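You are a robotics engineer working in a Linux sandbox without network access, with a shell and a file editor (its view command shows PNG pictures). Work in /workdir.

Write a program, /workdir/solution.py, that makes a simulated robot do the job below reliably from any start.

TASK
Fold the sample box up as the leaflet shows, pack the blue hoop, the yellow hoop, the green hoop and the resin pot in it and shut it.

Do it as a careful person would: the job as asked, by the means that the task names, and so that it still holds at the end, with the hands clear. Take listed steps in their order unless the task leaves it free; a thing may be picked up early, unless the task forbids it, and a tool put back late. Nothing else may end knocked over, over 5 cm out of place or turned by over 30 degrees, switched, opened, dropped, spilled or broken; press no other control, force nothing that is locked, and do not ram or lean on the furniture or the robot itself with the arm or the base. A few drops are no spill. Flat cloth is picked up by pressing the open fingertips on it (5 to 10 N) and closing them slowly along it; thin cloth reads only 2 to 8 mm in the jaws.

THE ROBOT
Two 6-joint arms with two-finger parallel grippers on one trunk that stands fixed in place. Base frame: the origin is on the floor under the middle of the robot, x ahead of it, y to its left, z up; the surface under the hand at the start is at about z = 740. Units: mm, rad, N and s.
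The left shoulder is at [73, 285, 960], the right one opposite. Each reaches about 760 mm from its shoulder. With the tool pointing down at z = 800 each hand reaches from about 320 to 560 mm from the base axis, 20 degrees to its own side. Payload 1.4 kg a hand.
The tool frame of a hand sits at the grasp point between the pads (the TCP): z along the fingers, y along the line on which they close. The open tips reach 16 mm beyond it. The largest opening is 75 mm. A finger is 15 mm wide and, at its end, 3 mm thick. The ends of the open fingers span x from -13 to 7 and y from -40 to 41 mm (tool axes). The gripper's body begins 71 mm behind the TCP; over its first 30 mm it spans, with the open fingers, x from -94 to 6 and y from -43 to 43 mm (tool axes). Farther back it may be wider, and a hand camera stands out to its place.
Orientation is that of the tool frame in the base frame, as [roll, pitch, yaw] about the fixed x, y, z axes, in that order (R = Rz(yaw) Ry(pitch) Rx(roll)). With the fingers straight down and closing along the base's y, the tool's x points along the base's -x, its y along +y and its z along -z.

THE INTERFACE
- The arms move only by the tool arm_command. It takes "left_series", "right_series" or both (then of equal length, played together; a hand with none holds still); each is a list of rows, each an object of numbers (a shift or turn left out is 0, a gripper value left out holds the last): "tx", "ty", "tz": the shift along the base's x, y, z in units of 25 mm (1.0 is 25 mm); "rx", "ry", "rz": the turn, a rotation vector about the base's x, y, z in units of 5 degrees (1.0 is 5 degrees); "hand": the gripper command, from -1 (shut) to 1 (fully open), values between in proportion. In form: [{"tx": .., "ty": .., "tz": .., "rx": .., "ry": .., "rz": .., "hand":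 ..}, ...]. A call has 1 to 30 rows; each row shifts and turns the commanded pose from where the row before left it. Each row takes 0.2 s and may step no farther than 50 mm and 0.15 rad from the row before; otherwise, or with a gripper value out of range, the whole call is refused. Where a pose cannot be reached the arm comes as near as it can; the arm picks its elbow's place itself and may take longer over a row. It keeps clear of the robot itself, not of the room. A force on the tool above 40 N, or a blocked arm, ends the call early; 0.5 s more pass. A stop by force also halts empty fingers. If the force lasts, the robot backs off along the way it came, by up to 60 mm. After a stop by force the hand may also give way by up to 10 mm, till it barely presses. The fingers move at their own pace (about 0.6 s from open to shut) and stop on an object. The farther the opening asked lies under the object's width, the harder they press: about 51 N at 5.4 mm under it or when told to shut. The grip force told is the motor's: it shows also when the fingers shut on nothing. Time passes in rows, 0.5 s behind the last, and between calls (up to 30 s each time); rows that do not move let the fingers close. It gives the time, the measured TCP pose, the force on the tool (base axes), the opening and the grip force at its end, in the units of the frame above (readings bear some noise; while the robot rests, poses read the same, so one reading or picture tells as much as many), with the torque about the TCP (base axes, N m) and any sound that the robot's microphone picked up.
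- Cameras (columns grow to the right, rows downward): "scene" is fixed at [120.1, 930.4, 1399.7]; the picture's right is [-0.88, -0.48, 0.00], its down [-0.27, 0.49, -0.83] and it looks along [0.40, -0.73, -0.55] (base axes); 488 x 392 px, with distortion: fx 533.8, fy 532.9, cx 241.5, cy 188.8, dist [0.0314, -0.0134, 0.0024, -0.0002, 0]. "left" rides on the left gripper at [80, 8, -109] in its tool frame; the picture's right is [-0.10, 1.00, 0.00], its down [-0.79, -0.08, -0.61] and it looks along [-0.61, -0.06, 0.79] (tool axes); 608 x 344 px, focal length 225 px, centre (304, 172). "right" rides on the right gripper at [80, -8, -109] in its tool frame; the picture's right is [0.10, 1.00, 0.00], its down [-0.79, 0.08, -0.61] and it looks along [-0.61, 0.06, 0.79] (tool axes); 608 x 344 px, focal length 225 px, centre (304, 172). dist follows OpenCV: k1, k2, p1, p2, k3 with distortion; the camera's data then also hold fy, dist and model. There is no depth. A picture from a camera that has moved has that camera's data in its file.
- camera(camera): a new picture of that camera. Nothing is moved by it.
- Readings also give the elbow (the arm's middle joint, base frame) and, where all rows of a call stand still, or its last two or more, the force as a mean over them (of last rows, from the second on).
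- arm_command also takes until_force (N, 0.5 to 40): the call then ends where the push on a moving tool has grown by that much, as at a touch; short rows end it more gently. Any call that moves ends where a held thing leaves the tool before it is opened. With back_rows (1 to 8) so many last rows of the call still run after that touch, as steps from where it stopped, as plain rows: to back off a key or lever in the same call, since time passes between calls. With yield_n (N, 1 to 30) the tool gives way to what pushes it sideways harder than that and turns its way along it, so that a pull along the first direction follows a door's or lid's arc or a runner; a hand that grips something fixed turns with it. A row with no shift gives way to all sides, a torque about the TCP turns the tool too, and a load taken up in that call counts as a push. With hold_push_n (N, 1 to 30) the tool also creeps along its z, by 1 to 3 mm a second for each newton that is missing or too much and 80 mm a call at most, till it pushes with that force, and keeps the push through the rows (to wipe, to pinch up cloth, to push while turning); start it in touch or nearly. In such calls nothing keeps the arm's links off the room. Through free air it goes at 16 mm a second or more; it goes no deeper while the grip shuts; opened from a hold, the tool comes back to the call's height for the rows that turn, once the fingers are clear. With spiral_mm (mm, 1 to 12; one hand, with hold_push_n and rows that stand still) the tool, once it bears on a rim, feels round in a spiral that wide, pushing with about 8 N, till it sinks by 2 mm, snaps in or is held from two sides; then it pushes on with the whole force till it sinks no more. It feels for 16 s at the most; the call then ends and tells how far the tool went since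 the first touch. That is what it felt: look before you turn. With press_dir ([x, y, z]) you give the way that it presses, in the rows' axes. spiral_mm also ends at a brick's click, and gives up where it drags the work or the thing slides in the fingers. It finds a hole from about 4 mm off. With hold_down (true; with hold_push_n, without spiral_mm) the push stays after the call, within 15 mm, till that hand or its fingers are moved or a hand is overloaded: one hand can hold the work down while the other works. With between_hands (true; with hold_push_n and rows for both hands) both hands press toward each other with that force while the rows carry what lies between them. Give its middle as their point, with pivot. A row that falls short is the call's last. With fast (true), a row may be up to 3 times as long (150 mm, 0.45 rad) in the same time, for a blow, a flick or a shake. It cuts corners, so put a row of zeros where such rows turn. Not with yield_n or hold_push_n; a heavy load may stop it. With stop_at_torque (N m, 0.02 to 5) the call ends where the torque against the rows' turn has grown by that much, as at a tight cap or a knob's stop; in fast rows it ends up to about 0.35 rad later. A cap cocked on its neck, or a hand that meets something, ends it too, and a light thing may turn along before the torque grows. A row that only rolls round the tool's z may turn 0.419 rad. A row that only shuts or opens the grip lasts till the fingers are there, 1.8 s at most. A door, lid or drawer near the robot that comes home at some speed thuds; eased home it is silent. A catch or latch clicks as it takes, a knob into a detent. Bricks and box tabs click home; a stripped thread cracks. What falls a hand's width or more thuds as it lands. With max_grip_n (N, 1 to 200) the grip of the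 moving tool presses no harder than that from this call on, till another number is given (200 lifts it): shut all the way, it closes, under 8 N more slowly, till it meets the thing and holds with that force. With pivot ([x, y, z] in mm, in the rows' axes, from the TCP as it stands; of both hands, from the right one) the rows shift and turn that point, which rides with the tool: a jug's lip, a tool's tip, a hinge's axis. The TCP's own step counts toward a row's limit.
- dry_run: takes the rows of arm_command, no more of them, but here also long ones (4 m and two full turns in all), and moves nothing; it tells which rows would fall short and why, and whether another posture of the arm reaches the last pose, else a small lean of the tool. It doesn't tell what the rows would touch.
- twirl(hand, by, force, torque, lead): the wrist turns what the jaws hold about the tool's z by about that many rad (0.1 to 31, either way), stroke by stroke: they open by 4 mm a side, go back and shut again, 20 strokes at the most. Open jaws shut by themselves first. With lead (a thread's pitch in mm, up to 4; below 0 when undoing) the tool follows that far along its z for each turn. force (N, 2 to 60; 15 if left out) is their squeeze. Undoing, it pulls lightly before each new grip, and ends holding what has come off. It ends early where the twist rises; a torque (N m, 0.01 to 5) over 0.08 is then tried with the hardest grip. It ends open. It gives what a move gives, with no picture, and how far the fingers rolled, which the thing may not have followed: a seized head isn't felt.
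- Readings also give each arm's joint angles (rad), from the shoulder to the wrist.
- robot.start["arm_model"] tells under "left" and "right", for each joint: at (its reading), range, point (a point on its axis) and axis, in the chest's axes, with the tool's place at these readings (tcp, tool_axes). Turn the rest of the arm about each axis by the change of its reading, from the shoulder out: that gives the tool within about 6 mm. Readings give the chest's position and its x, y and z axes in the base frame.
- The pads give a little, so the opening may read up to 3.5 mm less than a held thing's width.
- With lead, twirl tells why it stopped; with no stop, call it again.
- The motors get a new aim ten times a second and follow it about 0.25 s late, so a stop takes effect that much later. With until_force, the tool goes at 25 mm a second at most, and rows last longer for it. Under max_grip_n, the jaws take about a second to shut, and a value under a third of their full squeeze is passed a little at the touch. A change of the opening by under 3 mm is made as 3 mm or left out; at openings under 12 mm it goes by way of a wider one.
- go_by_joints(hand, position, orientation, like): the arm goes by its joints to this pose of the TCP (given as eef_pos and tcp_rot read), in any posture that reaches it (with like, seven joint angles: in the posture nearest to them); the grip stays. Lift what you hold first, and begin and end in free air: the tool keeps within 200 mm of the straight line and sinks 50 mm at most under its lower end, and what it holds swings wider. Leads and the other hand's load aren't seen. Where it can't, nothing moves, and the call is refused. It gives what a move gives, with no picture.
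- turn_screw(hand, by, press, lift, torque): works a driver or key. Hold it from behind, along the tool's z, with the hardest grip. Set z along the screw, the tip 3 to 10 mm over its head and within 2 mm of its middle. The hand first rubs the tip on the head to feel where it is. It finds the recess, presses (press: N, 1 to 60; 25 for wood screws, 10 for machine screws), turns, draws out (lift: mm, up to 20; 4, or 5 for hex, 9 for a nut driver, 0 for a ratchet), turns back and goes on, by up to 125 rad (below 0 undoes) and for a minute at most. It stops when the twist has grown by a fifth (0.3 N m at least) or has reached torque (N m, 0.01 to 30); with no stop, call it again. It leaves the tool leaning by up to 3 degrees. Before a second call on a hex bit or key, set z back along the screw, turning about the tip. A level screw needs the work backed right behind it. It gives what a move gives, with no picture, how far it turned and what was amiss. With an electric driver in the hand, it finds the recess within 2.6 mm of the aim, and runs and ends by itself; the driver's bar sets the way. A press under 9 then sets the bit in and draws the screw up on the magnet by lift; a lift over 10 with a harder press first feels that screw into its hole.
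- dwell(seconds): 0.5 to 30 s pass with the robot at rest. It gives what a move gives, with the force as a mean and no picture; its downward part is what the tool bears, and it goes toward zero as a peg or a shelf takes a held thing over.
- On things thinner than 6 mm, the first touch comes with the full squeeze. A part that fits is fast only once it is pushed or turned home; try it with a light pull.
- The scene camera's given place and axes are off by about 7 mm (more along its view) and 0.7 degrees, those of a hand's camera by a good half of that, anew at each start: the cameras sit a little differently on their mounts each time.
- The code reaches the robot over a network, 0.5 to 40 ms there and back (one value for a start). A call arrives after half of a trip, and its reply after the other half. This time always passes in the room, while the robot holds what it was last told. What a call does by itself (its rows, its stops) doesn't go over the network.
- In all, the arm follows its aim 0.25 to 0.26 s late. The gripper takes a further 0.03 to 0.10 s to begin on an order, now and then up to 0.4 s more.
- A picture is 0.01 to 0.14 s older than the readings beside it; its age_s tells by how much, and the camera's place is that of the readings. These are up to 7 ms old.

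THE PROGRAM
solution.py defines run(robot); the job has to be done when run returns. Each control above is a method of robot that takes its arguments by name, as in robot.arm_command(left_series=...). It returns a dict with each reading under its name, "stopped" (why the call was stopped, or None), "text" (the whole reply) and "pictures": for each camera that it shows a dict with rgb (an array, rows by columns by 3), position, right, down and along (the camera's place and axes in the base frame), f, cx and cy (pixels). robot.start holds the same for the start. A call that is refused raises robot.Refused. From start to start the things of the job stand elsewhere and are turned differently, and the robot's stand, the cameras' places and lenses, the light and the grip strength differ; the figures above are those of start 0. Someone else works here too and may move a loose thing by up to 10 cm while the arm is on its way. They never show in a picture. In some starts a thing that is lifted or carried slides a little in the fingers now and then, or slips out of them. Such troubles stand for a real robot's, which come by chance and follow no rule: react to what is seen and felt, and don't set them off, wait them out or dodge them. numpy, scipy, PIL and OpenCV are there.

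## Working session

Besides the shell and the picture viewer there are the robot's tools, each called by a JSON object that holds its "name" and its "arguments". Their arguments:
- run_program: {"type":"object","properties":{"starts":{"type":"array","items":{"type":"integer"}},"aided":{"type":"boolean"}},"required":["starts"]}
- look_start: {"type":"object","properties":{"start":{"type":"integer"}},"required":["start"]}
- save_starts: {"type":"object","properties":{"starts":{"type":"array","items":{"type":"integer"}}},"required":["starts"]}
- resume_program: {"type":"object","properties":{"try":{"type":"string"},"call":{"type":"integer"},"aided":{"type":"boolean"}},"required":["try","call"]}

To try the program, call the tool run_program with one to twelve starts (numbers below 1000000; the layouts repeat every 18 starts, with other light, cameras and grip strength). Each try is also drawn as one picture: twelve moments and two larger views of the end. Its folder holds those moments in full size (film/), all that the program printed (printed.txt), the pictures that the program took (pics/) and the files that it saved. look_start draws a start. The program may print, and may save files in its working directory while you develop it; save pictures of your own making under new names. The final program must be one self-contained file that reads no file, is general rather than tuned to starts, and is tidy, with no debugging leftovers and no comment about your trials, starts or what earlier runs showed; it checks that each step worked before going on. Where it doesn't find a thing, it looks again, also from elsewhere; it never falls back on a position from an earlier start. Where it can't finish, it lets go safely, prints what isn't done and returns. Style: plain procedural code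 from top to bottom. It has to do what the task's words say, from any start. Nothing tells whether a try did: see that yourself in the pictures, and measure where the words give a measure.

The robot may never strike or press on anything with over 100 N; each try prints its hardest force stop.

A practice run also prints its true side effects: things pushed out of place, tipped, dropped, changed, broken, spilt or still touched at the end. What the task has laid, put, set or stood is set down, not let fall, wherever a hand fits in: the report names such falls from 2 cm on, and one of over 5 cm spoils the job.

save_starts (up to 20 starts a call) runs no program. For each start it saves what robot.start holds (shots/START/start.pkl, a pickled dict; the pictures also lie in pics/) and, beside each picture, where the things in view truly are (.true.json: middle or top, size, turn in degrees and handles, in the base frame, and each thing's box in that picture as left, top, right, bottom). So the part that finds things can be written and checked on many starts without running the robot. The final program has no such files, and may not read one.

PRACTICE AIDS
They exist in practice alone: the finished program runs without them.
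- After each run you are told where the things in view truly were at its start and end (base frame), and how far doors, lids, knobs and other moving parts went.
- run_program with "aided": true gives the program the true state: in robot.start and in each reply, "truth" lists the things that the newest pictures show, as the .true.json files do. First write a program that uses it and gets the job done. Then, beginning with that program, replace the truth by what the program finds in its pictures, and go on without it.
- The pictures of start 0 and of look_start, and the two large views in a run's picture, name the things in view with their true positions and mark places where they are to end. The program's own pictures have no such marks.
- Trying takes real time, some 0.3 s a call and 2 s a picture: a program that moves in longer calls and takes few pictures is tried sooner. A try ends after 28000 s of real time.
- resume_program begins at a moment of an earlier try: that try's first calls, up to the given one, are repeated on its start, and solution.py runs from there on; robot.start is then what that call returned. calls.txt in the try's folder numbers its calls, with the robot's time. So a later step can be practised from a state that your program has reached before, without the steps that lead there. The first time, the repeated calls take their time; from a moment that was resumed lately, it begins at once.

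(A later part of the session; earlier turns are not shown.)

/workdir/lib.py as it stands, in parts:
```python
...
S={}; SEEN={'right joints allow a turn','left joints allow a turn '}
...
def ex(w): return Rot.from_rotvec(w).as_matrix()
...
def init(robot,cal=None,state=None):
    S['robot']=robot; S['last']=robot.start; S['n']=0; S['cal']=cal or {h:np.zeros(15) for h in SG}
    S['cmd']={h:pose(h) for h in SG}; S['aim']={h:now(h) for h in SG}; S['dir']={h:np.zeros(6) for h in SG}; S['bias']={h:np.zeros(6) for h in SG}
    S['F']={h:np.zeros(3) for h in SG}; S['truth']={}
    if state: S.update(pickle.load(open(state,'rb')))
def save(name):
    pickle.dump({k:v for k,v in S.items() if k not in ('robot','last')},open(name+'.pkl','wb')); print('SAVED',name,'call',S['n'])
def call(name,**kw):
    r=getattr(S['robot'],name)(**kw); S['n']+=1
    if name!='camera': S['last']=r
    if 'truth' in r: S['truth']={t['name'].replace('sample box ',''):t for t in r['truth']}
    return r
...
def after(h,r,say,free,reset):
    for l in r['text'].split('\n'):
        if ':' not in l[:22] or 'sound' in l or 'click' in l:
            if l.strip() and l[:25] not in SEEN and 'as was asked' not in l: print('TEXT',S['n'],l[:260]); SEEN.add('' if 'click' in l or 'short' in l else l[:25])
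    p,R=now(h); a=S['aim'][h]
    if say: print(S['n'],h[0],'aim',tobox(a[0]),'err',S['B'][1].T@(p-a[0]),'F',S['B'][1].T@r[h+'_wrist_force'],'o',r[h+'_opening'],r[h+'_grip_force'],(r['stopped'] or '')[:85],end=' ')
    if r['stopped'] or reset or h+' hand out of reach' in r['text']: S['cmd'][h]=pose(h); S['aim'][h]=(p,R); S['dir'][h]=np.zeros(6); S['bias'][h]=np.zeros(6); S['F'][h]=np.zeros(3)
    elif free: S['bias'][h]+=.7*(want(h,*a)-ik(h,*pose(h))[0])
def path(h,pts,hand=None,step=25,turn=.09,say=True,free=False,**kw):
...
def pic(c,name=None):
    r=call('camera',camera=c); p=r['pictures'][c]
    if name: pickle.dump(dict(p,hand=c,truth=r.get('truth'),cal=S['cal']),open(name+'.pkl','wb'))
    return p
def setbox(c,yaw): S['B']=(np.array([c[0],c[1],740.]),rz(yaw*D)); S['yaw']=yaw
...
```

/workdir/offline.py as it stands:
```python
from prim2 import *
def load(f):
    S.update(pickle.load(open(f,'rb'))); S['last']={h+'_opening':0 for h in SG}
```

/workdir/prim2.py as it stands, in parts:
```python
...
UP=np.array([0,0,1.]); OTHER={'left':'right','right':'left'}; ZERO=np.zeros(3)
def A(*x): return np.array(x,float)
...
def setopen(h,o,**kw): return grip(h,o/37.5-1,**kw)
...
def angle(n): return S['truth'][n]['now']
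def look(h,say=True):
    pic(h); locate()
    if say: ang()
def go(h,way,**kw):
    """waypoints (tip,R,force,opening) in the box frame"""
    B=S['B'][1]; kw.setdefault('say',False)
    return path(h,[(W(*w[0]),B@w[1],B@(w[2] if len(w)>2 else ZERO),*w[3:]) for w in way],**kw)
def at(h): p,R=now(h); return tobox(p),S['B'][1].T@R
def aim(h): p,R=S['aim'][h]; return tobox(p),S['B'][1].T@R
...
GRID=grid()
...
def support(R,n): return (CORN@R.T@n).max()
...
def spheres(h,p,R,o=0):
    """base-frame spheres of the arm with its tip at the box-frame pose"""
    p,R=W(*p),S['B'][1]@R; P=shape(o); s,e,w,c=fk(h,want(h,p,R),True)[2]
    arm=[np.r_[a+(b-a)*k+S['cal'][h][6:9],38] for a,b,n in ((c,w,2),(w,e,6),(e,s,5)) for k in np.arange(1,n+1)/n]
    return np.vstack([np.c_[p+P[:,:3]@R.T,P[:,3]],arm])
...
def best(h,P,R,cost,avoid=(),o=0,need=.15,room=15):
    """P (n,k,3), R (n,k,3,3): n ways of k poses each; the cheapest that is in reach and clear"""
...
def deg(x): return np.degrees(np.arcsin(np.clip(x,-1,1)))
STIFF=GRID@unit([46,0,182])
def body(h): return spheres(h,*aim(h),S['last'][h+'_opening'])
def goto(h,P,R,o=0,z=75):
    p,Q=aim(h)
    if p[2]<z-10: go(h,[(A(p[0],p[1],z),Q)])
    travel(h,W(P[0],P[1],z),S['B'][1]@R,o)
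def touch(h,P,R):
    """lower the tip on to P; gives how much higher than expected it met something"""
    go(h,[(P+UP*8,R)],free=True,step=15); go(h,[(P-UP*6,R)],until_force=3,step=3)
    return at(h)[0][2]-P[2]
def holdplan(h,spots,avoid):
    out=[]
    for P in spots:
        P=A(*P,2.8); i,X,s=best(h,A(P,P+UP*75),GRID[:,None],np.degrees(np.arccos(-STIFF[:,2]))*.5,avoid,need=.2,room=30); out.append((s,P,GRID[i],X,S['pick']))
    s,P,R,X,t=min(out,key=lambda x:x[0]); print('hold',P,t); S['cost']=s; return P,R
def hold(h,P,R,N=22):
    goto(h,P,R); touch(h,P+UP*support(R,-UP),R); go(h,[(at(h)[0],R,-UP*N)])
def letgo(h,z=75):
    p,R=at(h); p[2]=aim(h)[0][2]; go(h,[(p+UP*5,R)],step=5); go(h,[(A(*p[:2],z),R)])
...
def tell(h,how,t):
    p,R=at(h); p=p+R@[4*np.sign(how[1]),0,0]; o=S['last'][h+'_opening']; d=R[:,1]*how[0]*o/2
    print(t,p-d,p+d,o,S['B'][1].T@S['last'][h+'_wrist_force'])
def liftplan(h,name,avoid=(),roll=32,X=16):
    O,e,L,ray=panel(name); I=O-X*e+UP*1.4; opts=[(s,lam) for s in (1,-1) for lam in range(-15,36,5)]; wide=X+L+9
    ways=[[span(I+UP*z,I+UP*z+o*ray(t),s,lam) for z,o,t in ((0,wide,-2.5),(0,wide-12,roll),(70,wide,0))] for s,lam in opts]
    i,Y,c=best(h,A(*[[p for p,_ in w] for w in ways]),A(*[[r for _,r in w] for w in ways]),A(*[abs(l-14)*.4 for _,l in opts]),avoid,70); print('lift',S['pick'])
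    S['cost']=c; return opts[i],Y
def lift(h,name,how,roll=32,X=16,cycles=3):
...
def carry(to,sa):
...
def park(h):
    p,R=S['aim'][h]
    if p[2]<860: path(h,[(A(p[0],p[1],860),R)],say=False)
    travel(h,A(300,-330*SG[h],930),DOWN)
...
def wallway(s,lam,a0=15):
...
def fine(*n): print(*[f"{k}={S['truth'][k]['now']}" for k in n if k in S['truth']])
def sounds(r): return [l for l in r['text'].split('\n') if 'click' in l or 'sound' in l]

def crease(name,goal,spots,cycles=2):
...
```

{"name": "resume_program", "arguments": {"try": "047_start0", "call": 314, "aided": true}}

```text
start 0: the program ran to its end; ended at 845 s after 138 calls; force stops 0; side effects: none; picture: runs/048_start0/film.png
truly, at the start (base frame, mm): sample box middle [375.0, 17.0, 741.0], turned -80.0 degrees; blue hoop middle [428.0, -212.0, 758.0], turned 169.0 degrees; sample box inside top [377.0, 17.0, 743.0], turned -80.0 degrees; yellow hoop middle [350.0, -197.0, 758.0], turned 169.0 degrees; green hoop middle [413.0, -295.0, 758.0], turned 169.0 degrees; resin pot middle [334.0, -280.0, 759.0], turned 169.0 degrees; sample box front wall middle [283.0, 1.0, 741.0], turned to -0.0 degrees (shut 90.0, open 0.0); sample box wall top middle [256.0, -3.0, 741.0], turned to -0.0 degrees (shut 90.0, open 0.0); sample box inner wall middle [230.0, -8.0, 741.0], turned to -0.0 degrees (shut 90.0, open 0.0); sample box left front ear middle [263.0, 110.0, 741.0], turned to -0.0 degrees (shut 90.0, open 0.0); sample box right front ear middle [300.0, -108.0, 741.0], turned to -0.0 degrees (shut 90.0, open 0.0); sample board middle [381.0, -246.0, 744.0], turned 169.0 degrees; sample box left side middle [357.0, 126.0, 741.0], turned to 0.0 degrees (shut 90.0, open 0.0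); sample box right side middle [394.0, -92.0, 741.0], turned to 0.0 degrees (shut 90.0, open 0.0); sample box back wall middle [467.0, 33.0, 741.0], turned to -0.0 degrees (shut 90.0, open 0.0); sample box left back ear middle [448.0, 141.0, 741.0], turned to 0.0 degrees (shut 90.0, open 0.0)
truly, at the end (base frame, mm): sample box middle [384.0, -40.0, 742.0], turned 0.0 degrees; blue hoop middle [428.0, -212.0, 758.0], turned 169.0 degrees; sample box inside top [384.0, -39.0, 743.0], turned 0.0 degrees; yellow hoop middle [350.0, -197.0, 758.0], turned 169.0 degrees; green hoop middle [413.0, -295.0, 758.0], turned 169.0 degrees; resin pot middle [334.0, -280.0, 759.0], turned 169.0 degrees; sample board middle [381.0, -246.0, 744.0], turned 169.0 degrees; sample box lid flap middle [383.0, 203.0, 761.0], turned to 93.9 degrees (shut 90.0, open 0.0); sample box wall top middle [384.0, -140.0, 782.0], turned to 37.6 degrees (shut 90.0, open 0.0); sample box left lid wing middle [303.0, 143.0, 759.0], turned to 95.2 degrees (shut 90.0, open 0.0); sample box inner wall middle [384.0, -117.0, 794.0], turned to 71.1 degrees (shut 90.0, open 0.0); sample box left front ear middle [322.0, -108.0, 770.0], turned to 86.1 degrees (shut 90.0, open 0.0); sample box front wall middle [384.0, -125.0, 760.0], turned to 51.2 degrees (shut 90.0, open 0.0); sample box lid middle [383.0, 141.0, 741.0], turned to 0.0 degrees (shut 90.0, open 0.0); sample box right front ear middle [442.0, -108.0, 766.0], turned to 86.5 degrees (shut 90.0, open 0.0); sample box right lid wing middle [482.0, 144.0, 747.0], turned to 16.4 degrees (shut 90.0, open 0.0)
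truly, parts that move: sample box front wall turns from 90 (shut) to 0 (open) degrees: -0 at the start, -0 to 90.6 on the way, 51.2 at the end; sample box wall top turns from 90 (shut) to 0 (open) degrees: -0 at the start, -0 to 70.9 on the way, 37.6 at the end; sample box inner wall turns from 90 (shut) to 0 (open) degrees: -0 at the start, -0 to 121.8 on the way, 71.1 at the end; sample box left front ear turns from 90 (shut) to 0 (open) degrees: -0 at the start, -0 to 88.6 on the way, 86.1 at the end; sample box right front ear turns from 90 (shut) to 0 (open) degrees: -0 at the start, -0 to 86.9 on the way, 86.5 at the end; sample box left side turns from 90 (shut) to 0 (open) degrees: 0 at the start, 0 to 92 on the way, 79.9 at the end; sample box right side turns from 90 (shut) to 0 (open) degrees: 0 at the start, 0 to 88.4 on the way, 88.3 at the end; sample box back wall turns from 90 (shut) to 0 (open) degrees: -0 at the start, -1.1 to 1.6 on the way, -0 at the end
-17.] cam -2
hold [140.  -55.    2.8] r cost 8 m 0.21 gap 43 z [29. -5.] cam 170
sweep r cost 11 m 0.18 gap 14 z [ 10. -17.] cam -178
hold [225.  -55.    2.8] l cost 0 m 0.63 gap 34 z [-14.  -5.] cam 20
lift r cost 8 m 0.19 gap 40 z [35. -2.] cam -178
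lifted 50.4 35.8 want 49.2 roll 33.4 None | iw=71 lbe=86 lfe=86 llw=37 ls=80 rbe=87 rlw=16 rs=88 382 -22 742 1 0
lifted 37.2 35.4 want 34.9 roll 33.7 None | iw=71 lbe=86 lfe=89 llw=46 ls=92 rbe=87 rlw=16 rs=88 382 -22 742 1 0
| iw=71 lbe=86 lfe=86 llw=19 ls=80 rbe=87 rlw=16 rs=88 387 -31 742 0 0
404 r aim [195.9  93.9  35.5] err [ 2.1  5.7 -2.8] F [-2.7  3.4 -2.4] o 0.0 39.3  | iw=71 lbe=86 lfe=86 llw=68 ls=80 rbe=87 rlw=16 rs=88 387 -31 742 0 0
405 r aim [195.   54.7   6.3] err [ 0.  12.9  0.9] F [-0.5  6.4 20.6] o 0.0 38.8  | iw=71 lbe=86 lfe=86 llw=172 ls=80 rbe=87 rlw=16 rs=88 387 -31 742 0 0
406 r aim [195.   54.7   6.3] err [-2.  15.3 -3.2] F [-1.6  6.2 28. ] o 0.0 39.4  | iw=71 lbe=86 lfe=86 llw=172 ls=80 rbe=87 rlw=16 rs=88 387 -31 742 0 0
| iw=71 lbe=86 lfe=86 llw=95 ls=80 rbe=87 rlw=16 rs=88 387 -32 742 0 0
SAVED wing2 call 414
sweep l cost 4 m 0.83 gap 63 z [-24. -17.] cam 94
hold [135.   30.    2.8] r cost 1 m 0.26 gap 33 z [  3. -15.] cam 90
sweep r cost 54 m 0.22 gap 23 z [ 18. -40.] cam 70
hold [135.  -30.    2.8] l cost 62 m 0.21 gap 9 z [-16.  18.] cam 152
lift l cost 0 m 0.68 gap 54 z [ -2. -15.] cam 91
lifted 47.8 36.0 want 46.6 roll 33.1 None | iw=71 lbe=86 llw=95 ls=80 lf=37 rbe=87 rlw=16 rs=88 387 -31 742 0 0
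lifted 36.2 35.6 want 33.8 roll 34.3 None | iw=71 lbe=86 llw=95 ls=80 lf=40 rbe=87 rlw=16 rs=88 387 -31 742 0 0
| iw=71 lbe=86 llw=95 ls=80 lf=13 rbe=87 rlw=16 rs=88 385 -40 742 0 0
441 l aim [257.2  -0.9  36.4] err [ 1.9 -1.2 -0.7] F [ 2.8 -0.7 -1.4] o 0.0 39.4  | fw=51 iw=71 lbe=86 lfe=86 llw=95 ls=80 lf=73 rbe=87 rlw=16 rs=88 385 -40 742 0 0
442 l aim [220.    0.    6.9] err [ 3.1 -0.5 -1.5] F [ 4.3  2.6 13.6] o 0.0 39.3  | fw=51 iw=71 lbe=86 lfe=86 llw=95 ls=80 lf=172 rbe=87 rlw=16 rs=88 385 -40 742 0 0
443 l aim [220.    0.    6.9] err [ 3.6  0.3 -2.7] F [ 6.   2.2 24.9] o 0.0 39.1  | fw=51 iw=71 lbe=86 lfe=86 llw=95 ls=80 lf=172 rbe=87 rlw=16 rs=88 385 -40 742 0 0
| iw=71 lbe=86 lfe=86 llw=95 lf=94 rbe=87 rlw=16 wt=38 384 -40 742 0 0
SAVED flap call 451
['sample box', 'blue hoop', 'inside', 'yellow hoop', 'green hoop', 'resin pot', 'sample board', 'lid flap', 'wall top', 'left lid wing', 'inner wall', 'left front ear', 'front wall', 'lid', 'right front ear', 'right lid wing']
```

```bash
cd /workdir; head -24 runs/048_start0/printed.txt | cut -c1-220
```

```text
[]
| bw=2 fw=86 iw=90 lbe=86 ls=88 l=2 rbe=88 rs=88 wt=47 369 60 782 -16 10
SAVED locked call 326
carry [ 0.  86.5 29.4] l cost 0 m 0.44 gap 59 z [ 0. -0.] cam 0
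pinch 2.8
| fw=52 iw=71 lbe=86 lfe=86 ls=80 rbe=87 rfe=87 rs=88 wt=38 384 -20 742 0 0
SAVED at90 call 338
sweep l cost 19 m 0.24 gap 76 z [-14.   5.] cam 1
hold [140.   55.    2.8] r cost 3 m 0.27 gap 32 z [11. 10.] cam -119
sweep r cost 52 m 0.19 gap 21 z [ 41. -15.] cam -161
hold [225.   55.    2.8] l cost 13 m 0.49 gap 30 z [-10. -17.] cam 159
lift l cost 0 m 0.42 gap 55 z [-15.   2.] cam 1
lifted 45.6 36.2 want 44.4 roll 31.9 None | lbe=86 rbe=87 rfe=87 rlw=36 rs=88 383 -21 742 0 0
lifted 35.6 35.6 want 33.3 roll 32.3 None | lbe=86 rbe=87 rfe=87 rlw=39 rs=88 383 -21 742 0 0
| lbe=86 rbe=87 rfe=87 rlw=12 rs=88 382 -22 742 1 0
366 l aim [194.2 -94.8  37.4] err [ 1.6 11.6 -1.6] F [-1.4 -2.1 -0.3] o 0.0 39.5  | lbe=86 lfe=86 ls=80 rbe=87 rlw=16 rs=88 382 -22 742 1 0
367 l aim [195.  -54.7   6.1] err [-0.9  2.4 -3.3] F [ 0.5 -0.3  2.1] o 0.0 39.6  | lbe=86 lfe=86 ls=80 rbe=87 rlw=16 rs=88 382 -22 742 1 0
368 l aim [195.  -54.7   6.1] err [-1.   2.9 -4.6] F [-0.  -0.5 14.2] o 0.0 39.6  | lbe=86 lfe=86 ls=80 rbe=87 rlw=16 rs=88 382 -22 742 1 0
TEXT 372 right hand out of reach, approached as far as the arm can: row 2 (row 2: the arm would meet the other arm; short by 13.0 mm and 0.0 rad)
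| lbe=86 rbe=87 rlw=16 rs=88 wt=38 382 -22 742 1 0
SAVED wing1 call 377
sweep l cost 9 m 0.35 gap 16 z [-10. -17.] cam -2
hold [140.  -55.    2.8] r cost 8 m 0.21 gap 43 z [29. -5.] cam 170
sweep r cost 11 m 0.18 gap 14 z [ 10. -17.] cam -178
```

```bash
cd /workdir
cat > solution.py <<'E'
import sys; sys.path.insert(0,'/workdir')
from prim2 import *
def run(robot):
    init(robot,state='/workdir/runs/044_start0/hard.pkl')
    h='right'; g='left'
    def rep(r,h): print(r[h+'_opening'],r[h+'_wrist_force'],at(h)[0],sounds(r),end=' '); pic('scene'); fine('front wall','wall top','inner wall','left side','right side')
    rep(setopen(h,0,max_grip_n=7),h)
    letgo(g,80)
    for side in (1,-1):
        P=A(10,side*100,38); i,X,s=best(g,A(P,P+UP*40),GRID[:,None],abs(deg(-STIFF[:,1]*side)-15)+.3*abs(deg(STIFF[:,0])),[body(h)],need=.2,room=15); R=GRID[i]; print(S['pick'])
        go(g,[(A(70,aim(g)[0][1],80),aim(g)[1]),(A(70,P[1],80),R),(P+UP*40,R),(P,R)],free=True)
        for f in (3,6): rep(go(g,[(A(10,side*90,38),R,A(0,-side*f,0))]),g)
        go(g,[(P,R),(P+UP*42,R)]); pic('scene'); fine('front wall','wall top','inner wall','left side','right side')
    P=A(-64.5,40,54); i,X,s=best(g,A(P,P+UP*15),GRID[:,None],np.degrees(np.arccos(-STIFF[:,2]))*.5,[body(h)],need=.2,room=15); R=GRID[i]
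    go(g,[(A(70,aim(g)[0][1],80),aim(g)[1]),(A(60,P[1],80),R),(P+UP*15,R)],free=True)
    print(touch(g,P+UP*support(R,-UP),R)); p=at(g)[0]; save('ontop')
    for f in (5,10,16,24,32): rep(go(g,[(p-UP*f/10,R,-UP*f)]),g)
    rep(setopen(h,30,max_grip_n=200),h)
    letgo(g,70); go(g,[(A(60,P[1],80),R)]); park(g); p,R=aim(h)
    go(h,[(p+UP*60,R)]); look(h); park(h); save('locked')
E
```

```text
(no output)
```

{"name": "resume_program", "arguments": {"try": "044_start0", "call": 307, "aided": true}}

```text
start 0: the program ran to its end; ended at 604 s after 42 calls; force stops 0; side effects: sample box front is still touched; sample box inner is still touched; picture: runs/049_start0/film.png
truly, at the start (base frame, mm): sample box middle [375.0, 17.0, 741.0], turned -80.0 degrees; blue hoop middle [428.0, -212.0, 758.0], turned 169.0 degrees; sample box inside top [377.0, 17.0, 743.0], turned -80.0 degrees; yellow hoop middle [350.0, -197.0, 758.0], turned 169.0 degrees; green hoop middle [413.0, -295.0, 758.0], turned 169.0 degrees; resin pot middle [334.0, -280.0, 759.0], turned 169.0 degrees; sample box front wall middle [283.0, 1.0, 741.0], turned to -0.0 degrees (shut 90.0, open 0.0); sample box wall top middle [256.0, -3.0, 741.0], turned to -0.0 degrees (shut 90.0, open 0.0); sample box inner wall middle [230.0, -8.0, 741.0], turned to -0.0 degrees (shut 90.0, open 0.0); sample box left front ear middle [263.0, 110.0, 741.0], turned to -0.0 degrees (shut 90.0, open 0.0); sample box right front ear middle [300.0, -108.0, 741.0], turned to -0.0 degrees (shut 90.0, open 0.0); sample board middle [381.0, -246.0, 744.0], turned 169.0 degrees; sample box left side middle [357.0, 126.0, 741.0], turned to 0.0 degrees (shut 90.0, open 0.0); sample box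 right side middle [394.0, -92.0, 741.0], turned to 0.0 degrees (shut 90.0, open 0.0); sample box back wall middle [467.0, 33.0, 741.0], turned to -0.0 degrees (shut 90.0, open 0.0); sample box left back ear middle [448.0, 141.0, 741.0], turned to 0.0 degrees (shut 90.0, open 0.0)
truly, at the end (base frame, mm): sample box middle [298.0, -277.0, 916.0], turned -1.0 degrees; blue hoop middle [428.0, -212.0, 758.0], turned 169.0 degrees; sample box inside top [298.0, -276.0, 917.0], turned -1.0 degrees; yellow hoop middle [350.0, -197.0, 758.0], turned 169.0 degrees; sample box inner wall middle [298.0, -327.0, 954.0], turned to 103.8 degrees (shut 90.0, open 0.0); sample box front wall middle [297.0, -344.0, 947.0], turned to 88.5 degrees (shut 90.0, open 0.0); sample box wall top middle [298.0, -340.0, 973.0], turned to 46.9 degrees (shut 90.0, open 0.0); sample box right side middle [386.0, -276.0, 939.0], turned to 86.6 degrees (shut 90.0, open 0.0); sample box left side middle [210.0, -274.0, 941.0], turned to 86.6 degrees (shut 90.0, open 0.0); sample box right back ear middle [360.0, -209.0, 934.0], turned to 87.5 degrees (shut 90.0, open 0.0); sample box left back ear middle [238.0, -207.0, 935.0], turned to 86.2 degrees (shut 90.0, open 0.0); sample box back wall middle [299.0, -185.0, 906.0], turned to -0.9 degrees (shut 90.0, open 0.0); sample board middle [381.0, -246.0, 744.0], turned 169.0 degrees; sample box lid middle [300.0, -97.0, 895.0], turned to -0.0 degrees (shut 90.0, open 0.0); sample box right lid wing middle [400.0, -96.0, 894.0], turned to 1.4 degrees (shut 90.0, open 0.0); sample box left lid wing middle [200.0, -93.0, 896.0], turned to 0.0 degrees (shut 90.0, open 0.0)
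truly, parts that move: sample box front wall turns from 90 (shut) to 0 (open) degrees: -0 at the start, -0 to 90.6 on the way, 88.5 at the end; sample box wall top turns from 90 (shut) to 0 (open) degrees: -0 at the start, -0 to 60.5 on the way, 46.9 at the end; sample box inner wall turns from 90 (shut) to 0 (open) degrees: -0 at the start, -0 to 121.8 on the way, 103.8 at the end; sample box left front ear turns from 90 (shut) to 0 (open) degrees: -0 at the start, -0 to -0 on the way, -0 at the end; sample box right front ear turns from 90 (shut) to 0 (open) degrees: -0 at the start, -0 to -0 on the way, -0 at the end; sample box left side turns from 90 (shut) to 0 (open) degrees: 0 at the start, 0 to 88 on the way, 86.6 at the end; sample box right side turns from 90 (shut) to 0 (open) degrees: 0 at the start, 0 to 88 on the way, 86.6 at the end; sample box back wall turns from 90 (shut) to 0 (open) degrees: -0 at the start, -0.9 to 3.4 on the way, -0.9 at the end
t of reach, approached as far as the arm can: row 22 (row 22: the arm would meet the other arm; short by 19.0 mm and 0.0 rad)
TEXT 320 left hand out of reach, approached as far as the arm can: row 1 (row 1: the arm would meet the other arm; short by 24.0 mm and 0.017 rad)
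0.0 [1.5, -0.5, -0.1] [  31.5 -104.6   78.1] [] front wall=90.5 wall top=60.4 inner wall=119.0 left side=88.0 right side=88.0
TEXT 322 left hand out of reach, approached as far as the arm can: row 1 (row 1: the arm would meet the other arm; short by 26.0 mm and 0.052 rad)
0.0 [1.3, -0.9, -0.3] [  31.1 -104.    76.9] [] front wall=90.5 wall top=60.4 inner wall=119.0 left side=88.0 right side=88.0
TEXT 324 left hand out of reach, approached as far as the arm can: row 4 (row 4: the arm would meet the other arm; short by 21.0 mm and 0.0 rad)
front wall=90.5 wall top=60.5 inner wall=119.0 left side=88.0 right side=88.0
TEXT 326 left hand out of reach, approached as far as the arm can: row 1 (row 1: the arm would meet the other arm; short by 21.0 mm and 0.017 rad)
TEXT 327 left hand out of reach, approached as far as the arm can: row 1 (row 1: the arm would meet the other arm; short by 12.0 mm and 0.087 rad)
TEXT 328 left hand out of reach, approached as far as the arm can: row 1 (row 1: the arm would meet the other arm; short by 4.0 mm and 0.035 rad)
-0.07750188115715417
SAVED ontop call 328
TEXT 329 left hand out of reach, approached as far as the arm can: row 1 (row 1: the arm would meet the other arm; short by 3.0 mm and 0.105 rad)
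0.0 [3.6, -1.1, -0.1] [ 12.6 -97.8  55.9] [] front wall=90.5 wall top=60.5 inner wall=119.0 left side=88.0 right side=88.0
TEXT 331 left hand out of reach, approached as far as the arm can: row 1 (row 1: the arm would meet the other arm; short by 2.0 mm and 0.087 rad)
0.0 [-1.1, 0.0, -0.4] [ 13.5 -96.7  56.4] [] front wall=90.5 wall top=60.5 inner wall=119.0 left side=88.0 right side=88.0
0.0 [-1.1, 3.9, 16.2] [ 15.7 -92.8  46.3] [] front wall=90.5 wall top=60.5 inner wall=119.0 left side=88.0 right side=88.0
0.0 [-1.3, 5.8, 26.1] [ 16.1 -89.9  42.6] [] front wall=90.5 wall top=60.5 inner wall=119.0 left side=88.0 right side=87.9
0.0 [-2.2, 5.6, 31.6] [ 16.7 -86.5  36.6] [] front wall=90.5 wall top=60.5 inner wall=119.0 left side=88.0 right side=87.9
29.8 [-1.6, -0.7, 3.5] [-59.5  -9.3  20.3] [] front wall=89.0 wall top=47.7 inner wall=108.6 left side=86.8 right side=86.6
| bw=-1 fw=88 iw=104 lbe=86 ls=87 rbe=88 rs=87 wt=47 373 61 804 -16 5
SAVED locked call 349
```

```bash
cd /workdir; head -8 runs/049_start0/printed.txt | cut -c1-220
```

```text
9.0 [-0.7, -2.4, 6.7] [-65.3  -3.7  23.7] [] front wall=90.5 wall top=58.1 inner wall=120.4 left side=87.8 right side=87.8
l cost 2 m 0.25 gap 24 z [ 10. -17.] cam 172
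0.0 [-4.4, 1.5, -0.4] [11.7 90.3 37.4] [] front wall=90.5 wall top=60.1 inner wall=119.3 left side=87.9 right side=87.9
0.0 [-5.5, 3.4, -1.4] [12.  87.6 38.3] [] front wall=90.5 wall top=60.3 inner wall=119.1 left side=88.0 right side=88.0
front wall=90.5 wall top=60.4 inner wall=119.1 left side=88.0 right side=88.0
l cost 12 m 0.21 gap 15 z [-19.  -5.] cam 91
TEXT 319 left hand out of reach, approached as far as the arm can: row 22 (row 22: the arm would meet the other arm; short by 19.0 mm and 0.0 rad)
TEXT 320 left hand out of reach, approached as far as the arm can: row 1 (row 1: the arm would meet the other arm; short by 24.0 mm and 0.017 rad)
```

```bash
cd /workdir; cat > solution.py <<'E'
import sys; sys.path.insert(0,'/workdir')
from prim2 import *
def run(robot):
    init(robot,state='/workdir/runs/044_start0/hard.pkl')
    h='right'; g='left'
    def rep(r,h):
        print(r[h+'_opening'],r[h+'_grip_force'],sounds(r),end=' '); pic('scene'); a=[angle(n) for n in ('front wall','wall top','inner wall')]; c=np.cumsum(a)*D
        print(a,'tab u %.2f z %.2f'%(-69.1-np.cos(c)@[47.9,6.8,50.5],1.4+np.sin(c)@[47.9,6.8,50.5]),angle('left side'))
    for n in (7,5,4,3,2,1.5,1):
        setopen(h,0,max_grip_n=n); rep(call('dwell',seconds=2),h)
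    pic(g)
    for o in (11,12,13): 
        setopen(h,0,max_grip_n=32); rep(setopen(h,o),h); rep(call('dwell',seconds=2),h)
    pic(g)
E
```

```text
(no output)
```

{"name": "resume_program", "arguments": {"try": "044_start0", "call": 307, "aided": true}}

```text
start 0: the program ran to its end; ended at 598 s after 38 calls; force stops 0; side effects: sample box is still touched; sample box front is still touched; sample box inner is still touched; picture: runs/050_start0/film.png
truly, at the start (base frame, mm): sample box middle [375.0, 17.0, 741.0], turned -80.0 degrees; blue hoop middle [428.0, -212.0, 758.0], turned 169.0 degrees; sample box inside top [377.0, 17.0, 743.0], turned -80.0 degrees; yellow hoop middle [350.0, -197.0, 758.0], turned 169.0 degrees; green hoop middle [413.0, -295.0, 758.0], turned 169.0 degrees; resin pot middle [334.0, -280.0, 759.0], turned 169.0 degrees; sample box front wall middle [283.0, 1.0, 741.0], turned to -0.0 degrees (shut 90.0, open 0.0); sample box wall top middle [256.0, -3.0, 741.0], turned to -0.0 degrees (shut 90.0, open 0.0); sample box inner wall middle [230.0, -8.0, 741.0], turned to -0.0 degrees (shut 90.0, open 0.0); sample box left front ear middle [263.0, 110.0, 741.0], turned to -0.0 degrees (shut 90.0, open 0.0); sample box right front ear middle [300.0, -108.0, 741.0], turned to -0.0 degrees (shut 90.0, open 0.0); sample board middle [381.0, -246.0, 744.0], turned 169.0 degrees; sample box left side middle [357.0, 126.0, 741.0], turned to 0.0 degrees (shut 90.0, open 0.0); sample box right side middle [394.0, -92.0, 741.0], turned to 0.0 degrees (shut 90.0, open 0.0); sample box back wall middle [467.0, 33.0, 741.0], turned to -0.0 degrees (shut 90.0, open 0.0); sample box left back ear middle [448.0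, 141.0, 741.0], turned to 0.0 degrees (shut 90.0, open 0.0)
truly, at the end (base frame, mm): sample box middle [375.0, 74.0, 741.0], turned -16.0 degrees; blue hoop middle [428.0, -212.0, 758.0], turned 169.0 degrees; sample box inside top [376.0, 75.0, 743.0], turned -16.0 degrees; yellow hoop middle [350.0, -197.0, 758.0], turned 169.0 degrees; green hoop middle [413.0, -295.0, 758.0], turned 169.0 degrees; resin pot middle [334.0, -280.0, 759.0], turned 169.0 degrees; sample box inner wall middle [359.0, 15.0, 770.0], turned to 119.8 degrees (shut 90.0, open 0.0); sample box front wall middle [356.0, 7.0, 766.0], turned to 90.4 degrees (shut 90.0, open 0.0); sample box wall top middle [357.0, 10.0, 792.0], turned to 55.2 degrees (shut 90.0, open 0.0); sample box left back ear middle [335.0, 155.0, 767.0], turned to 86.2 degrees (shut 90.0, open 0.0); sample box back wall middle [400.0, 163.0, 741.0], turned to 0.0 degrees (shut 90.0, open 0.0); sample box left side middle [291.0, 97.0, 766.0], turned to 87.7 degrees (shut 90.0, open 0.0); sample box right back ear middle [451.0, 122.0, 766.0], turned to 87.5 degrees (shut 90.0, open 0.0); sample box right side middle [459.0, 50.0, 766.0], turned to 88.0 degrees (shut 90.0, open 0.0); sample box lid middle [424.0, 248.0, 741.0], turned to -0.0 degrees (shut 90.0, open 0.0); sample box left lid wing middle [329.0, 278.0, 742.0], turned to 0.0 degrees (shut 90.0, open 0.0)
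truly, parts that move: sample box front wall turns from 90 (shut) to 0 (open) degrees: -0 at the start, -0 to 90.6 on the way, 90.4 at the end; sample box wall top turns from 90 (shut) to 0 (open) degrees: -0 at the start, -0 to 60.1 on the way, 55.2 at the end; sample box inner wall turns from 90 (shut) to 0 (open) degrees: -0 at the start, -0 to 121.8 on the way, 119.8 at the end; sample box left front ear turns from 90 (shut) to 0 (open) degrees: -0 at the start, -0 to -0 on the way, -0 at the end; sample box right front ear turns from 90 (shut) to 0 (open) degrees: -0 at the start, -0 to -0 on the way, -0 at the end; sample box left side turns from 90 (shut) to 0 (open) degrees: 0 at the start, 0 to 87.9 on the way, 87.7 at the end; sample box right side turns from 90 (shut) to 0 (open) degrees: 0 at the start, 0 to 88 on the way, 88 at the end; sample box back wall turns from 90 (shut) to 0 (open) degrees: -0 at the start, -0 to -0 on the way, 0 at the end
8.8 9.2 [] [90.5, 59.1, 119.9] tab u -62.38 z 2.24 87.9
9.0 6.0 [] [90.5, 59.5, 119.4] tab u -62.26 z 2.20 87.9
9.0 5.7 [] [90.5, 59.7, 119.3] tab u -62.34 z 2.18 87.9
9.0 5.9 [] [90.5, 59.9, 119.2] tab u -62.42 z 2.16 87.9
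9.0 5.9 [] [90.5, 60.0, 119.1] tab u -62.41 z 2.15 87.9
9.0 3.9 [] [90.5, 60.1, 119.0] tab u -62.41 z 2.14 87.9
9.0 4.4 [] [90.5, 60.1, 119.0] tab u -62.41 z 2.14 87.9
11.0 5.1 [] [90.5, 54.2, 120.7] tab u -59.08 z 2.89 87.6
11.0 4.8 [] [90.4, 54.5, 120.6] tab u -59.24 z 2.86 87.7
10.4 5.2 [] [90.5, 56.2, 120.4] tab u -60.44 z 2.60 87.8
10.2 5.4 [] [90.5, 56.4, 120.3] tab u -60.52 z 2.57 87.8
11.2 3.4 [] [90.4, 55.2, 119.8] tab u -59.10 z 2.80 87.7
11.2 3.6 [] [90.4, 55.2, 119.8] tab u -59.10 z 2.80 87.7
```

```bash
cd /workdir
cat > solution.py <<'E'
import sys; sys.path.insert(0,'/workdir')
from prim2 import *
def run(robot):
    init(robot,state='/workdir/runs/044_start0/hard.pkl')
    h='right'; g='left'
    def rep(r,h):
        print(r[h+'_opening'],r[h+'_wrist_force'],at(h)[0],sounds(r),end=' '); pic('scene'); a=[angle(n) for n in ('front wall','wall top','inner wall')]; c=np.cumsum(a)*D
        print(a,'tab u %.2f z %.2f'%(-69.1-np.cos(c)@[47.9,6.8,50.5],1.4+np.sin(c)@[47.9,6.8,50.5]))
    setopen(h,0,max_grip_n=5); p,R=at(h)
    go(h,[(p,R),(A(p[0],-35,23),ex(A(8*D,0,0))@R)],step=6); rep(S['last'],h)
    letgo(g,80)
    P=A(-62.5,68,54); i,X,s=best(g,A(P,P+UP*15),GRID[:,None],np.degrees(np.arccos(-GRID[:,2,2]))+.5*deg(abs(GRID[:,1,0])),[body(h)],need=.2,room=15); R=GRID[i]; print(S['pick'])
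    go(g,[(A(40,P[1],80),aim(g)[1]),(A(20,P[1],80),R),(P+UP*15,R)],free=True)
    print(touch(g,P+UP*support(R,-UP),R)); p=at(g)[0]; save('ontop'); pic(g)
    for f in (8,14,19,23,27,31,35):
        r=go(g,[(p,R,-UP*f)]); rep(r,g)
        if sounds(r): break
    pic(g); rep(setopen(h,50,max_grip_n=200),h)
    letgo(g,70); go(g,[(A(60,P[1],80),R)]); park(g); p,R=aim(h)
    go(h,[(p+UP*60,R)]); look(h); park(h); save('locked')
E
```

```text
(no output)
```

{"name": "resume_program", "arguments": {"try": "044_start0", "call": 307, "aided": true}}

```text
start 0: the program ran to its end; ended at 598 s after 35 calls; force stops 0; side effects: none; picture: runs/051_start0/film.png
truly, at the start (base frame, mm): sample box middle [375.0, 17.0, 741.0], turned -80.0 degrees; blue hoop middle [428.0, -212.0, 758.0], turned 169.0 degrees; sample box inside top [377.0, 17.0, 743.0], turned -80.0 degrees; yellow hoop middle [350.0, -197.0, 758.0], turned 169.0 degrees; green hoop middle [413.0, -295.0, 758.0], turned 169.0 degrees; resin pot middle [334.0, -280.0, 759.0], turned 169.0 degrees; sample box front wall middle [283.0, 1.0, 741.0], turned to -0.0 degrees (shut 90.0, open 0.0); sample box wall top middle [256.0, -3.0, 741.0], turned to -0.0 degrees (shut 90.0, open 0.0); sample box inner wall middle [230.0, -8.0, 741.0], turned to -0.0 degrees (shut 90.0, open 0.0); sample box left front ear middle [263.0, 110.0, 741.0], turned to -0.0 degrees (shut 90.0, open 0.0); sample box right front ear middle [300.0, -108.0, 741.0], turned to -0.0 degrees (shut 90.0, open 0.0); sample board middle [381.0, -246.0, 744.0], turned 169.0 degrees; sample box left side middle [357.0, 126.0, 741.0], turned to 0.0 degrees (shut 90.0, open 0.0); sample box right side middle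 [394.0, -92.0, 741.0], turned to 0.0 degrees (shut 90.0, open 0.0); sample box back wall middle [467.0, 33.0, 741.0], turned to -0.0 degrees (shut 90.0, open 0.0); sample box left back ear middle [448.0, 141.0, 741.0], turned to 0.0 degrees (shut 90.0, open 0.0)
truly, at the end (base frame, mm): sample box middle [379.0, 72.0, 742.0], turned -12.0 degrees; blue hoop middle [428.0, -212.0, 758.0], turned 169.0 degrees; sample box inside top [380.0, 73.0, 743.0], turned -12.0 degrees; yellow hoop middle [350.0, -197.0, 758.0], turned 169.0 degrees; green hoop middle [413.0, -295.0, 758.0], turned 169.0 degrees; resin pot middle [334.0, -280.0, 759.0], turned 169.0 degrees; sample box left lid wing middle [320.0, 273.0, 742.0], turned to 0.1 degrees (shut 90.0, open 0.0); sample board middle [381.0, -246.0, 744.0], turned 169.0 degrees; sample box lid flap middle [435.0, 330.0, 742.0], turned to 0.0 degrees (shut 90.0, open 0.0); sample box lid middle [417.0, 249.0, 742.0], turned to -0.1 degrees (shut 90.0, open 0.0); sample box left back ear middle [331.0, 151.0, 770.0], turned to 86.0 degrees (shut 90.0, open 0.0); sample box back wall middle [399.0, 163.0, 742.0], turned to 0.1 degrees (shut 90.0, open 0.0); sample box left side middle [291.0, 90.0, 765.0], turned to 80.1 degrees (shut 90.0, open 0.0); sample box right back ear middle [452.0, 124.0, 766.0], turned to 87.4 degrees (shut 90.0, open 0.0); sample box right lid wing middle [516.0, 231.0, 742.0], turned to 0.0 degrees (shut 90.0, open 0.0); sample box wall top middle [359.0, -25.0, 783.0], turned to 33.4 degrees (shut 90.0, open 0.0)
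truly, parts that move: sample box front wall turns from 90 (shut) to 0 (open) degrees: -0 at the start, -0 to 90.6 on the way, 52.2 at the end; sample box wall top turns from 90 (shut) to 0 (open) degrees: -0 at the start, -0 to 59.1 on the way, 33.4 at the end; sample box inner wall turns from 90 (shut) to 0 (open) degrees: -0 at the start, -0 to 121.8 on the way, 71.4 at the end; sample box left front ear turns from 90 (shut) to 0 (open) degrees: -0 at the start, -0 to 90 on the way, 86.4 at the end; sample box right front ear turns from 90 (shut) to 0 (open) degrees: -0 at the start, -0 to -0 on the way, -0 at the end; sample box left side turns from 90 (shut) to 0 (open) degrees: 0 at the start, 0 to 87.9 on the way, 80.1 at the end; sample box right side turns from 90 (shut) to 0 (open) degrees: 0 at the start, 0 to 87.9 on the way, 87.9 at the end; sample box back wall turns from 90 (shut) to 0 (open) degrees: -0 at the start, -0 to 0.1 on the way, 0.1 at the end
9.2 [-8.5, 1.3, -2.0] [-66.8 -18.1  25.9] [] [90.5, 58.6, 119.8] tab u -61.88 z 2.30
l cost 25 m 0.22 gap 18 z [-25.   0.] cam -180
-6.847068352323696
SAVED ontop call 315
0.0 [-2.3, 0.8, 0.8] [-53.   66.1  37.8] [] [90.5, 59.0, 119.5] tab u -61.94 z 2.26
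0.0 [2.2, -0.8, 2.8] [-46.2  65.1  31.5] [] [90.5, 59.1, 119.5] tab u -62.02 z 2.25
0.0 [1.5, -1.5, 2.4] [-40.6  63.3  26. ] [] [90.5, 59.1, 119.5] tab u -62.02 z 2.25
0.0 [2.6, -2.6, 4.2] [-36.5  62.6  22.3] [] [90.5, 59.1, 119.5] tab u -62.02 z 2.25
0.0 [3.3, -3.1, 6.1] [-31.5  60.5  18.1] [] [90.5, 59.1, 119.5] tab u -62.02 z 2.25
0.0 [3.6, -3.9, 6.8] [-27.4  59.4  14.2] [] [90.5, 59.1, 119.5] tab u -62.02 z 2.25
0.0 [3.6, -3.4, 7.6] [-22.2  58.   10. ] [] [90.5, 59.1, 119.5] tab u -62.02 z 2.25
50.0 [0.9, 1.8, 1.0] [-64.2 -31.   24.1] [] [88.2, 42.2, 97.7] tab u -32.47 z 16.87
| fw=52 iw=72 lbe=86 lfe=86 ls=80 rbe=87 rs=88 wt=33 379 72 742 -12 0
UNREACHABLE -0.05 [0.6 1.1 0.6 1.6 1.5 0.9]
UNREACHABLE -0.0 [-0.1  0.1  1.9  1.2  1.6 -0.1]
SAVED locked call 342
```

```bash
cd /workdir; cat >> prim2.py <<'E'
def wallway2(s,lam,v,a0=15):
    return [(P+A(0,v,0),R,F,o) for P,R,F,o in wallway(s,lam,a0)]
def pressplan(g,v,avoid):
    P=A(-62.8,v,54); z=GRID[:,:,2]
    i,X,c=best(g,A(P,P+UP*20),GRID[:,None],abs(deg(z[:,0]))+.2*abs(deg(z[:,1]))+.4*np.degrees(np.arccos(-STIFF[:,2])),avoid,4,need=.25,room=20)
    return c,P,GRID[i],S['pick']
def wallplan2(h,a0=15):
    out=[]
    for v in (-55,-25,25,55):
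        opts=[(s,lam,v,a0) for s in (1,-1) for lam in range(-30,31,10)]; ways=[wallway2(*o)[1::3] for o in opts]
        i,X,c=best(h,A(*[[w[0] for w in x] for x in ways]),A(*[[w[1] for w in x] for x in ways]),A(*[abs(o[1])*.3 for o in opts]),(),50); t=S['pick']
        if c>200: continue
        way=wallway2(*opts[i]); Y=spheres(h,A(-65,v,22),way[-1][1],9)
        for w in (45,70):
            p=pressplan(OTHER[h],-np.sign(v)*w,[Y]); out.append((c+p[0],way,X,p[1],p[2],f'{opts[i][:3]} {t} / {p[1][1]} {p[3]}'))
    return min(out,key=lambda x:x[0],default=(999,0,0,0,0,''))
E
cat > /tmp/o.py <<'E'
import sys; sys.path.insert(0,'/workdir')
from offline import *
import io,contextlib
load('/workdir/runs/044_start0/hard.pkl')
for yaw in (-20,0,20,45):
  for x,y in ((405,60),(405,150),(440,150),(440,230)):
    setbox((x,y),yaw); o=[]
    with contextlib.redirect_stdout(io.StringIO()):
        for h in SG:
            liftplan(h,'inner wall',(),35,7); a=S['cost']; w=wallplan2(h); b=999
            if w[0]<900: holdplan(OTHER[h],[(u,v) for u in (-10,35) for v in (-50,0,50)],[w[2]]); b=S['cost']
            o.append((h[0],round(a),round(w[0]),round(b),w[5]))
    print(yaw,x,y,[k[:4] for k in o],min(o,key=lambda k:k[2])[4])
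E
time python3 /tmp/o.py
```

```text
-20 405 60 [('l', 0, 12, 0), ('r', 0, 153, 21)] (-1, -20, 55) l cost 6 m 0.23 gap 19 z [ 22. -20.] cam -98 / -70.0 r cost 6 m 0.47 gap 21 z [0. 0.] cam 180
-20 405 150 [('l', 0, 12, 3), ('r', 4, 176, 12)] (-1, -20, 55) l cost 6 m 0.38 gap 19 z [ 22. -20.] cam -98 / -70.0 r cost 6 m 0.29 gap 37 z [0. 0.] cam 150
-20 440 150 [('l', 0, 15, 7), ('r', 6, 42, 11)] (-1, 0, 55) l cost 0 m 0.25 gap 38 z [24.  0.] cam -90 / -70.0 r cost 15 m 0.51 gap 23 z [ 0. 20.] cam 161
-20 440 230 [('l', 0, 15, 13), ('r', 1076, 88, 0)] (-1, 0, 55) l cost 0 m 0.39 gap 38 z [24.  0.] cam -90 / -70.0 r cost 15 m 0.28 gap 23 z [ 0. 20.] cam 161
0 405 60 [('l', 0, 157, 11), ('r', 0, 157, 9)] (1, 0, 55) l cost 144 m 0.58 gap -18 z [24.  0.] cam 90 / -70.0 r cost 13 m 0.60 gap 21 z [ 0. 20.] cam -171
0 405 150 [('l', 0, 157, 12), ('r', 6, 156, 8)] (-1, 10, -55) r cost 147 m 0.22 gap -18 z [24. 10.] cam -86 / 70.0 l cost 9 m 0.75 gap 21 z [ -0. -10.] cam -170
0 440 150 [('l', 0, 99, 22), ('r', 8, 61, 5)] (-1, 20, -55) r cost 56 m 0.29 gap 1 z [22. 20.] cam -82 / 70.0 l cost 6 m 0.66 gap 23 z [0. 0.] cam -150
0 440 230 [('l', 0, 99, 47), ('r', 1076, 79, 0)] (-1, 30, -55) r cost 73 m 0.14 gap -2 z [21. 30.] cam -77 / 70.0 l cost 6 m 0.67 gap 39 z [0. 0.] cam -150
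20 405 60 [('l', 0, 122, 109), ('r', 6, 12, 0)] (1, 20, -55) r cost 6 m 0.22 gap 19 z [22. 20.] cam 98 / 70.0 l cost 6 m 0.51 gap 30 z [0. 0.] cam -140
20 405 150 [('l', 0, 142, 224), ('r', 44, 44, 0)] (1, 30, -55) r cost 39 m 0.05 gap 16 z [21. 30.] cam 103 / 70.0 l cost 5 m 0.85 gap 19 z [ -0. -10.] cam 90
20 440 150 [('l', 0, 65, 159), ('r', 1093, 12, 5)] (-1, 20, -55) r cost 6 m 0.19 gap 21 z [22. 20.] cam -82 / 70.0 l cost 6 m 0.71 gap 23 z [0. 0.] cam -150
20 440 230 [('l', 0, 75, 174), ('r', 1082, 999, 999)] (1, 10, 25) l cost 3 m 0.59 gap 18 z [24. 10.] cam 94 / -70.0 r cost 72 m 0.35 gap 7 z [ 3. 60.] cam 127
45 405 60 [('l', 0, 63, 188), ('r', 1115, 15, 3)] (1, 0, -55) r cost 0 m 0.40 gap 48 z [24.  0.] cam 90 / 70.0 l cost 15 m 0.34 gap 23 z [ -0. -20.] cam -161
45 405 150 [('l', 0, 43, 278), ('r', 1178, 30, 3)] (1, 0, -55) r cost 18 m 0.09 gap 48 z [24.  0.] cam 90 / 70.0 l cost 12 m 0.25 gap 19 z [ -0. -10.] cam -140
45 440 150 [('l', 0, 50, 99), ('r', 1182, 999, 999)] (1, 10, 55) l cost 3 m 0.42 gap 21 z [24. 10.] cam 94 / -70.0 r cost 47 m 0.28 gap 18 z [20. 27.] cam 115
45 440 230 [('l', 0, 56, 170), ('r', 1175, 999, 999)] (1, 0, -55) l cost 0 m 0.40 gap 60 z [24.  0.] cam 90 / 70.0 r cost 56 m 0.27 gap 14 z [29.  5.] cam -80
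real	1m50.243s
user	1m49.464s
sys	0m0.663s
```

```bash
cd /workdir
cat >> prim2.py <<'E'
def tabs(r,h):
    print(r[h+'_opening'],r[h+'_wrist_force'],at(h)[0],sounds(r),end=' '); pic('scene'); a=[angle(n) if n in S['truth'] else 0 for n in ('front wall','wall top','inner wall')]; c=np.cumsum(a)*D
    print(a,'tab u %.2f z %.2f'%(-69.1-np.cos(c)@[47.9,6.8,50.5],1.4+np.sin(c)@[47.9,6.8,50.5]))
def wall2(h,way):
    P,R=way[1][:2]; Q=A(P[0]-4,P[1],support(R,-UP)); dz=touch(h,Q,R); print('dz',dz); way=[(P+UP*dz,*x) for P,*x in way]
    go(h,[(Q+UP*(dz+4),R),way[1]],step=4)
    for i,j in ((2,10),(10,14),(14,17),(17,20),(20,23)): go(h,way[i:j],step=3 if i==2 else 4,say=True)
    tabs(setopen(h,0,max_grip_n=40),h); tabs(setopen(h,0,max_grip_n=6),h)
E
cat > solution.py <<'E'
import sys; sys.path.insert(0,'/workdir')
from prim2 import *
def run(robot):
    init(robot,state='/workdir/runs/040_start0/turned.pkl')
    park('left'); park('right'); carry((410,110,-20),84); park('left'); park('right'); save('minus20')
    h='left'; g='right'
    how,X=liftplan(h,'inner wall',[body(g)],35,7); lift(h,'inner wall',how,35,7,2); look(h); save('lifted')
    c,way,X,P,R,t=wallplan2(h,angle('inner wall')+angle('wall top')); print(t)
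    goto(h,*way[0][:2]); hold(g,*holdplan(g,[(u,v) for v in (-50,0) for u in (-10,35)],[X])); look(h,False)
    wall2(h,way); save('squeezed')
    letgo(g,80); go(g,[(A(-10,P[1],80),R),(P+UP*15,R)],free=True,hand=4/37.5-1); look(h,False)
    print(touch(g,P+UP*support(R,-UP),R)); p=at(g)[0]; save('ontop'); pic(g)
    for f in (8,14,19,23,27,31,35):
        r=go(g,[(p,R,-UP*f)]); tabs(r,g)
        if sounds(r): break
    pic(g); tabs(setopen(h,55,max_grip_n=200),h)
    letgo(g,70); park(g); p,R=aim(h)
    go(h,[(p+UP*60,R)]); look(h); park(h); save('locked')
E
```

```text
(no output)
```

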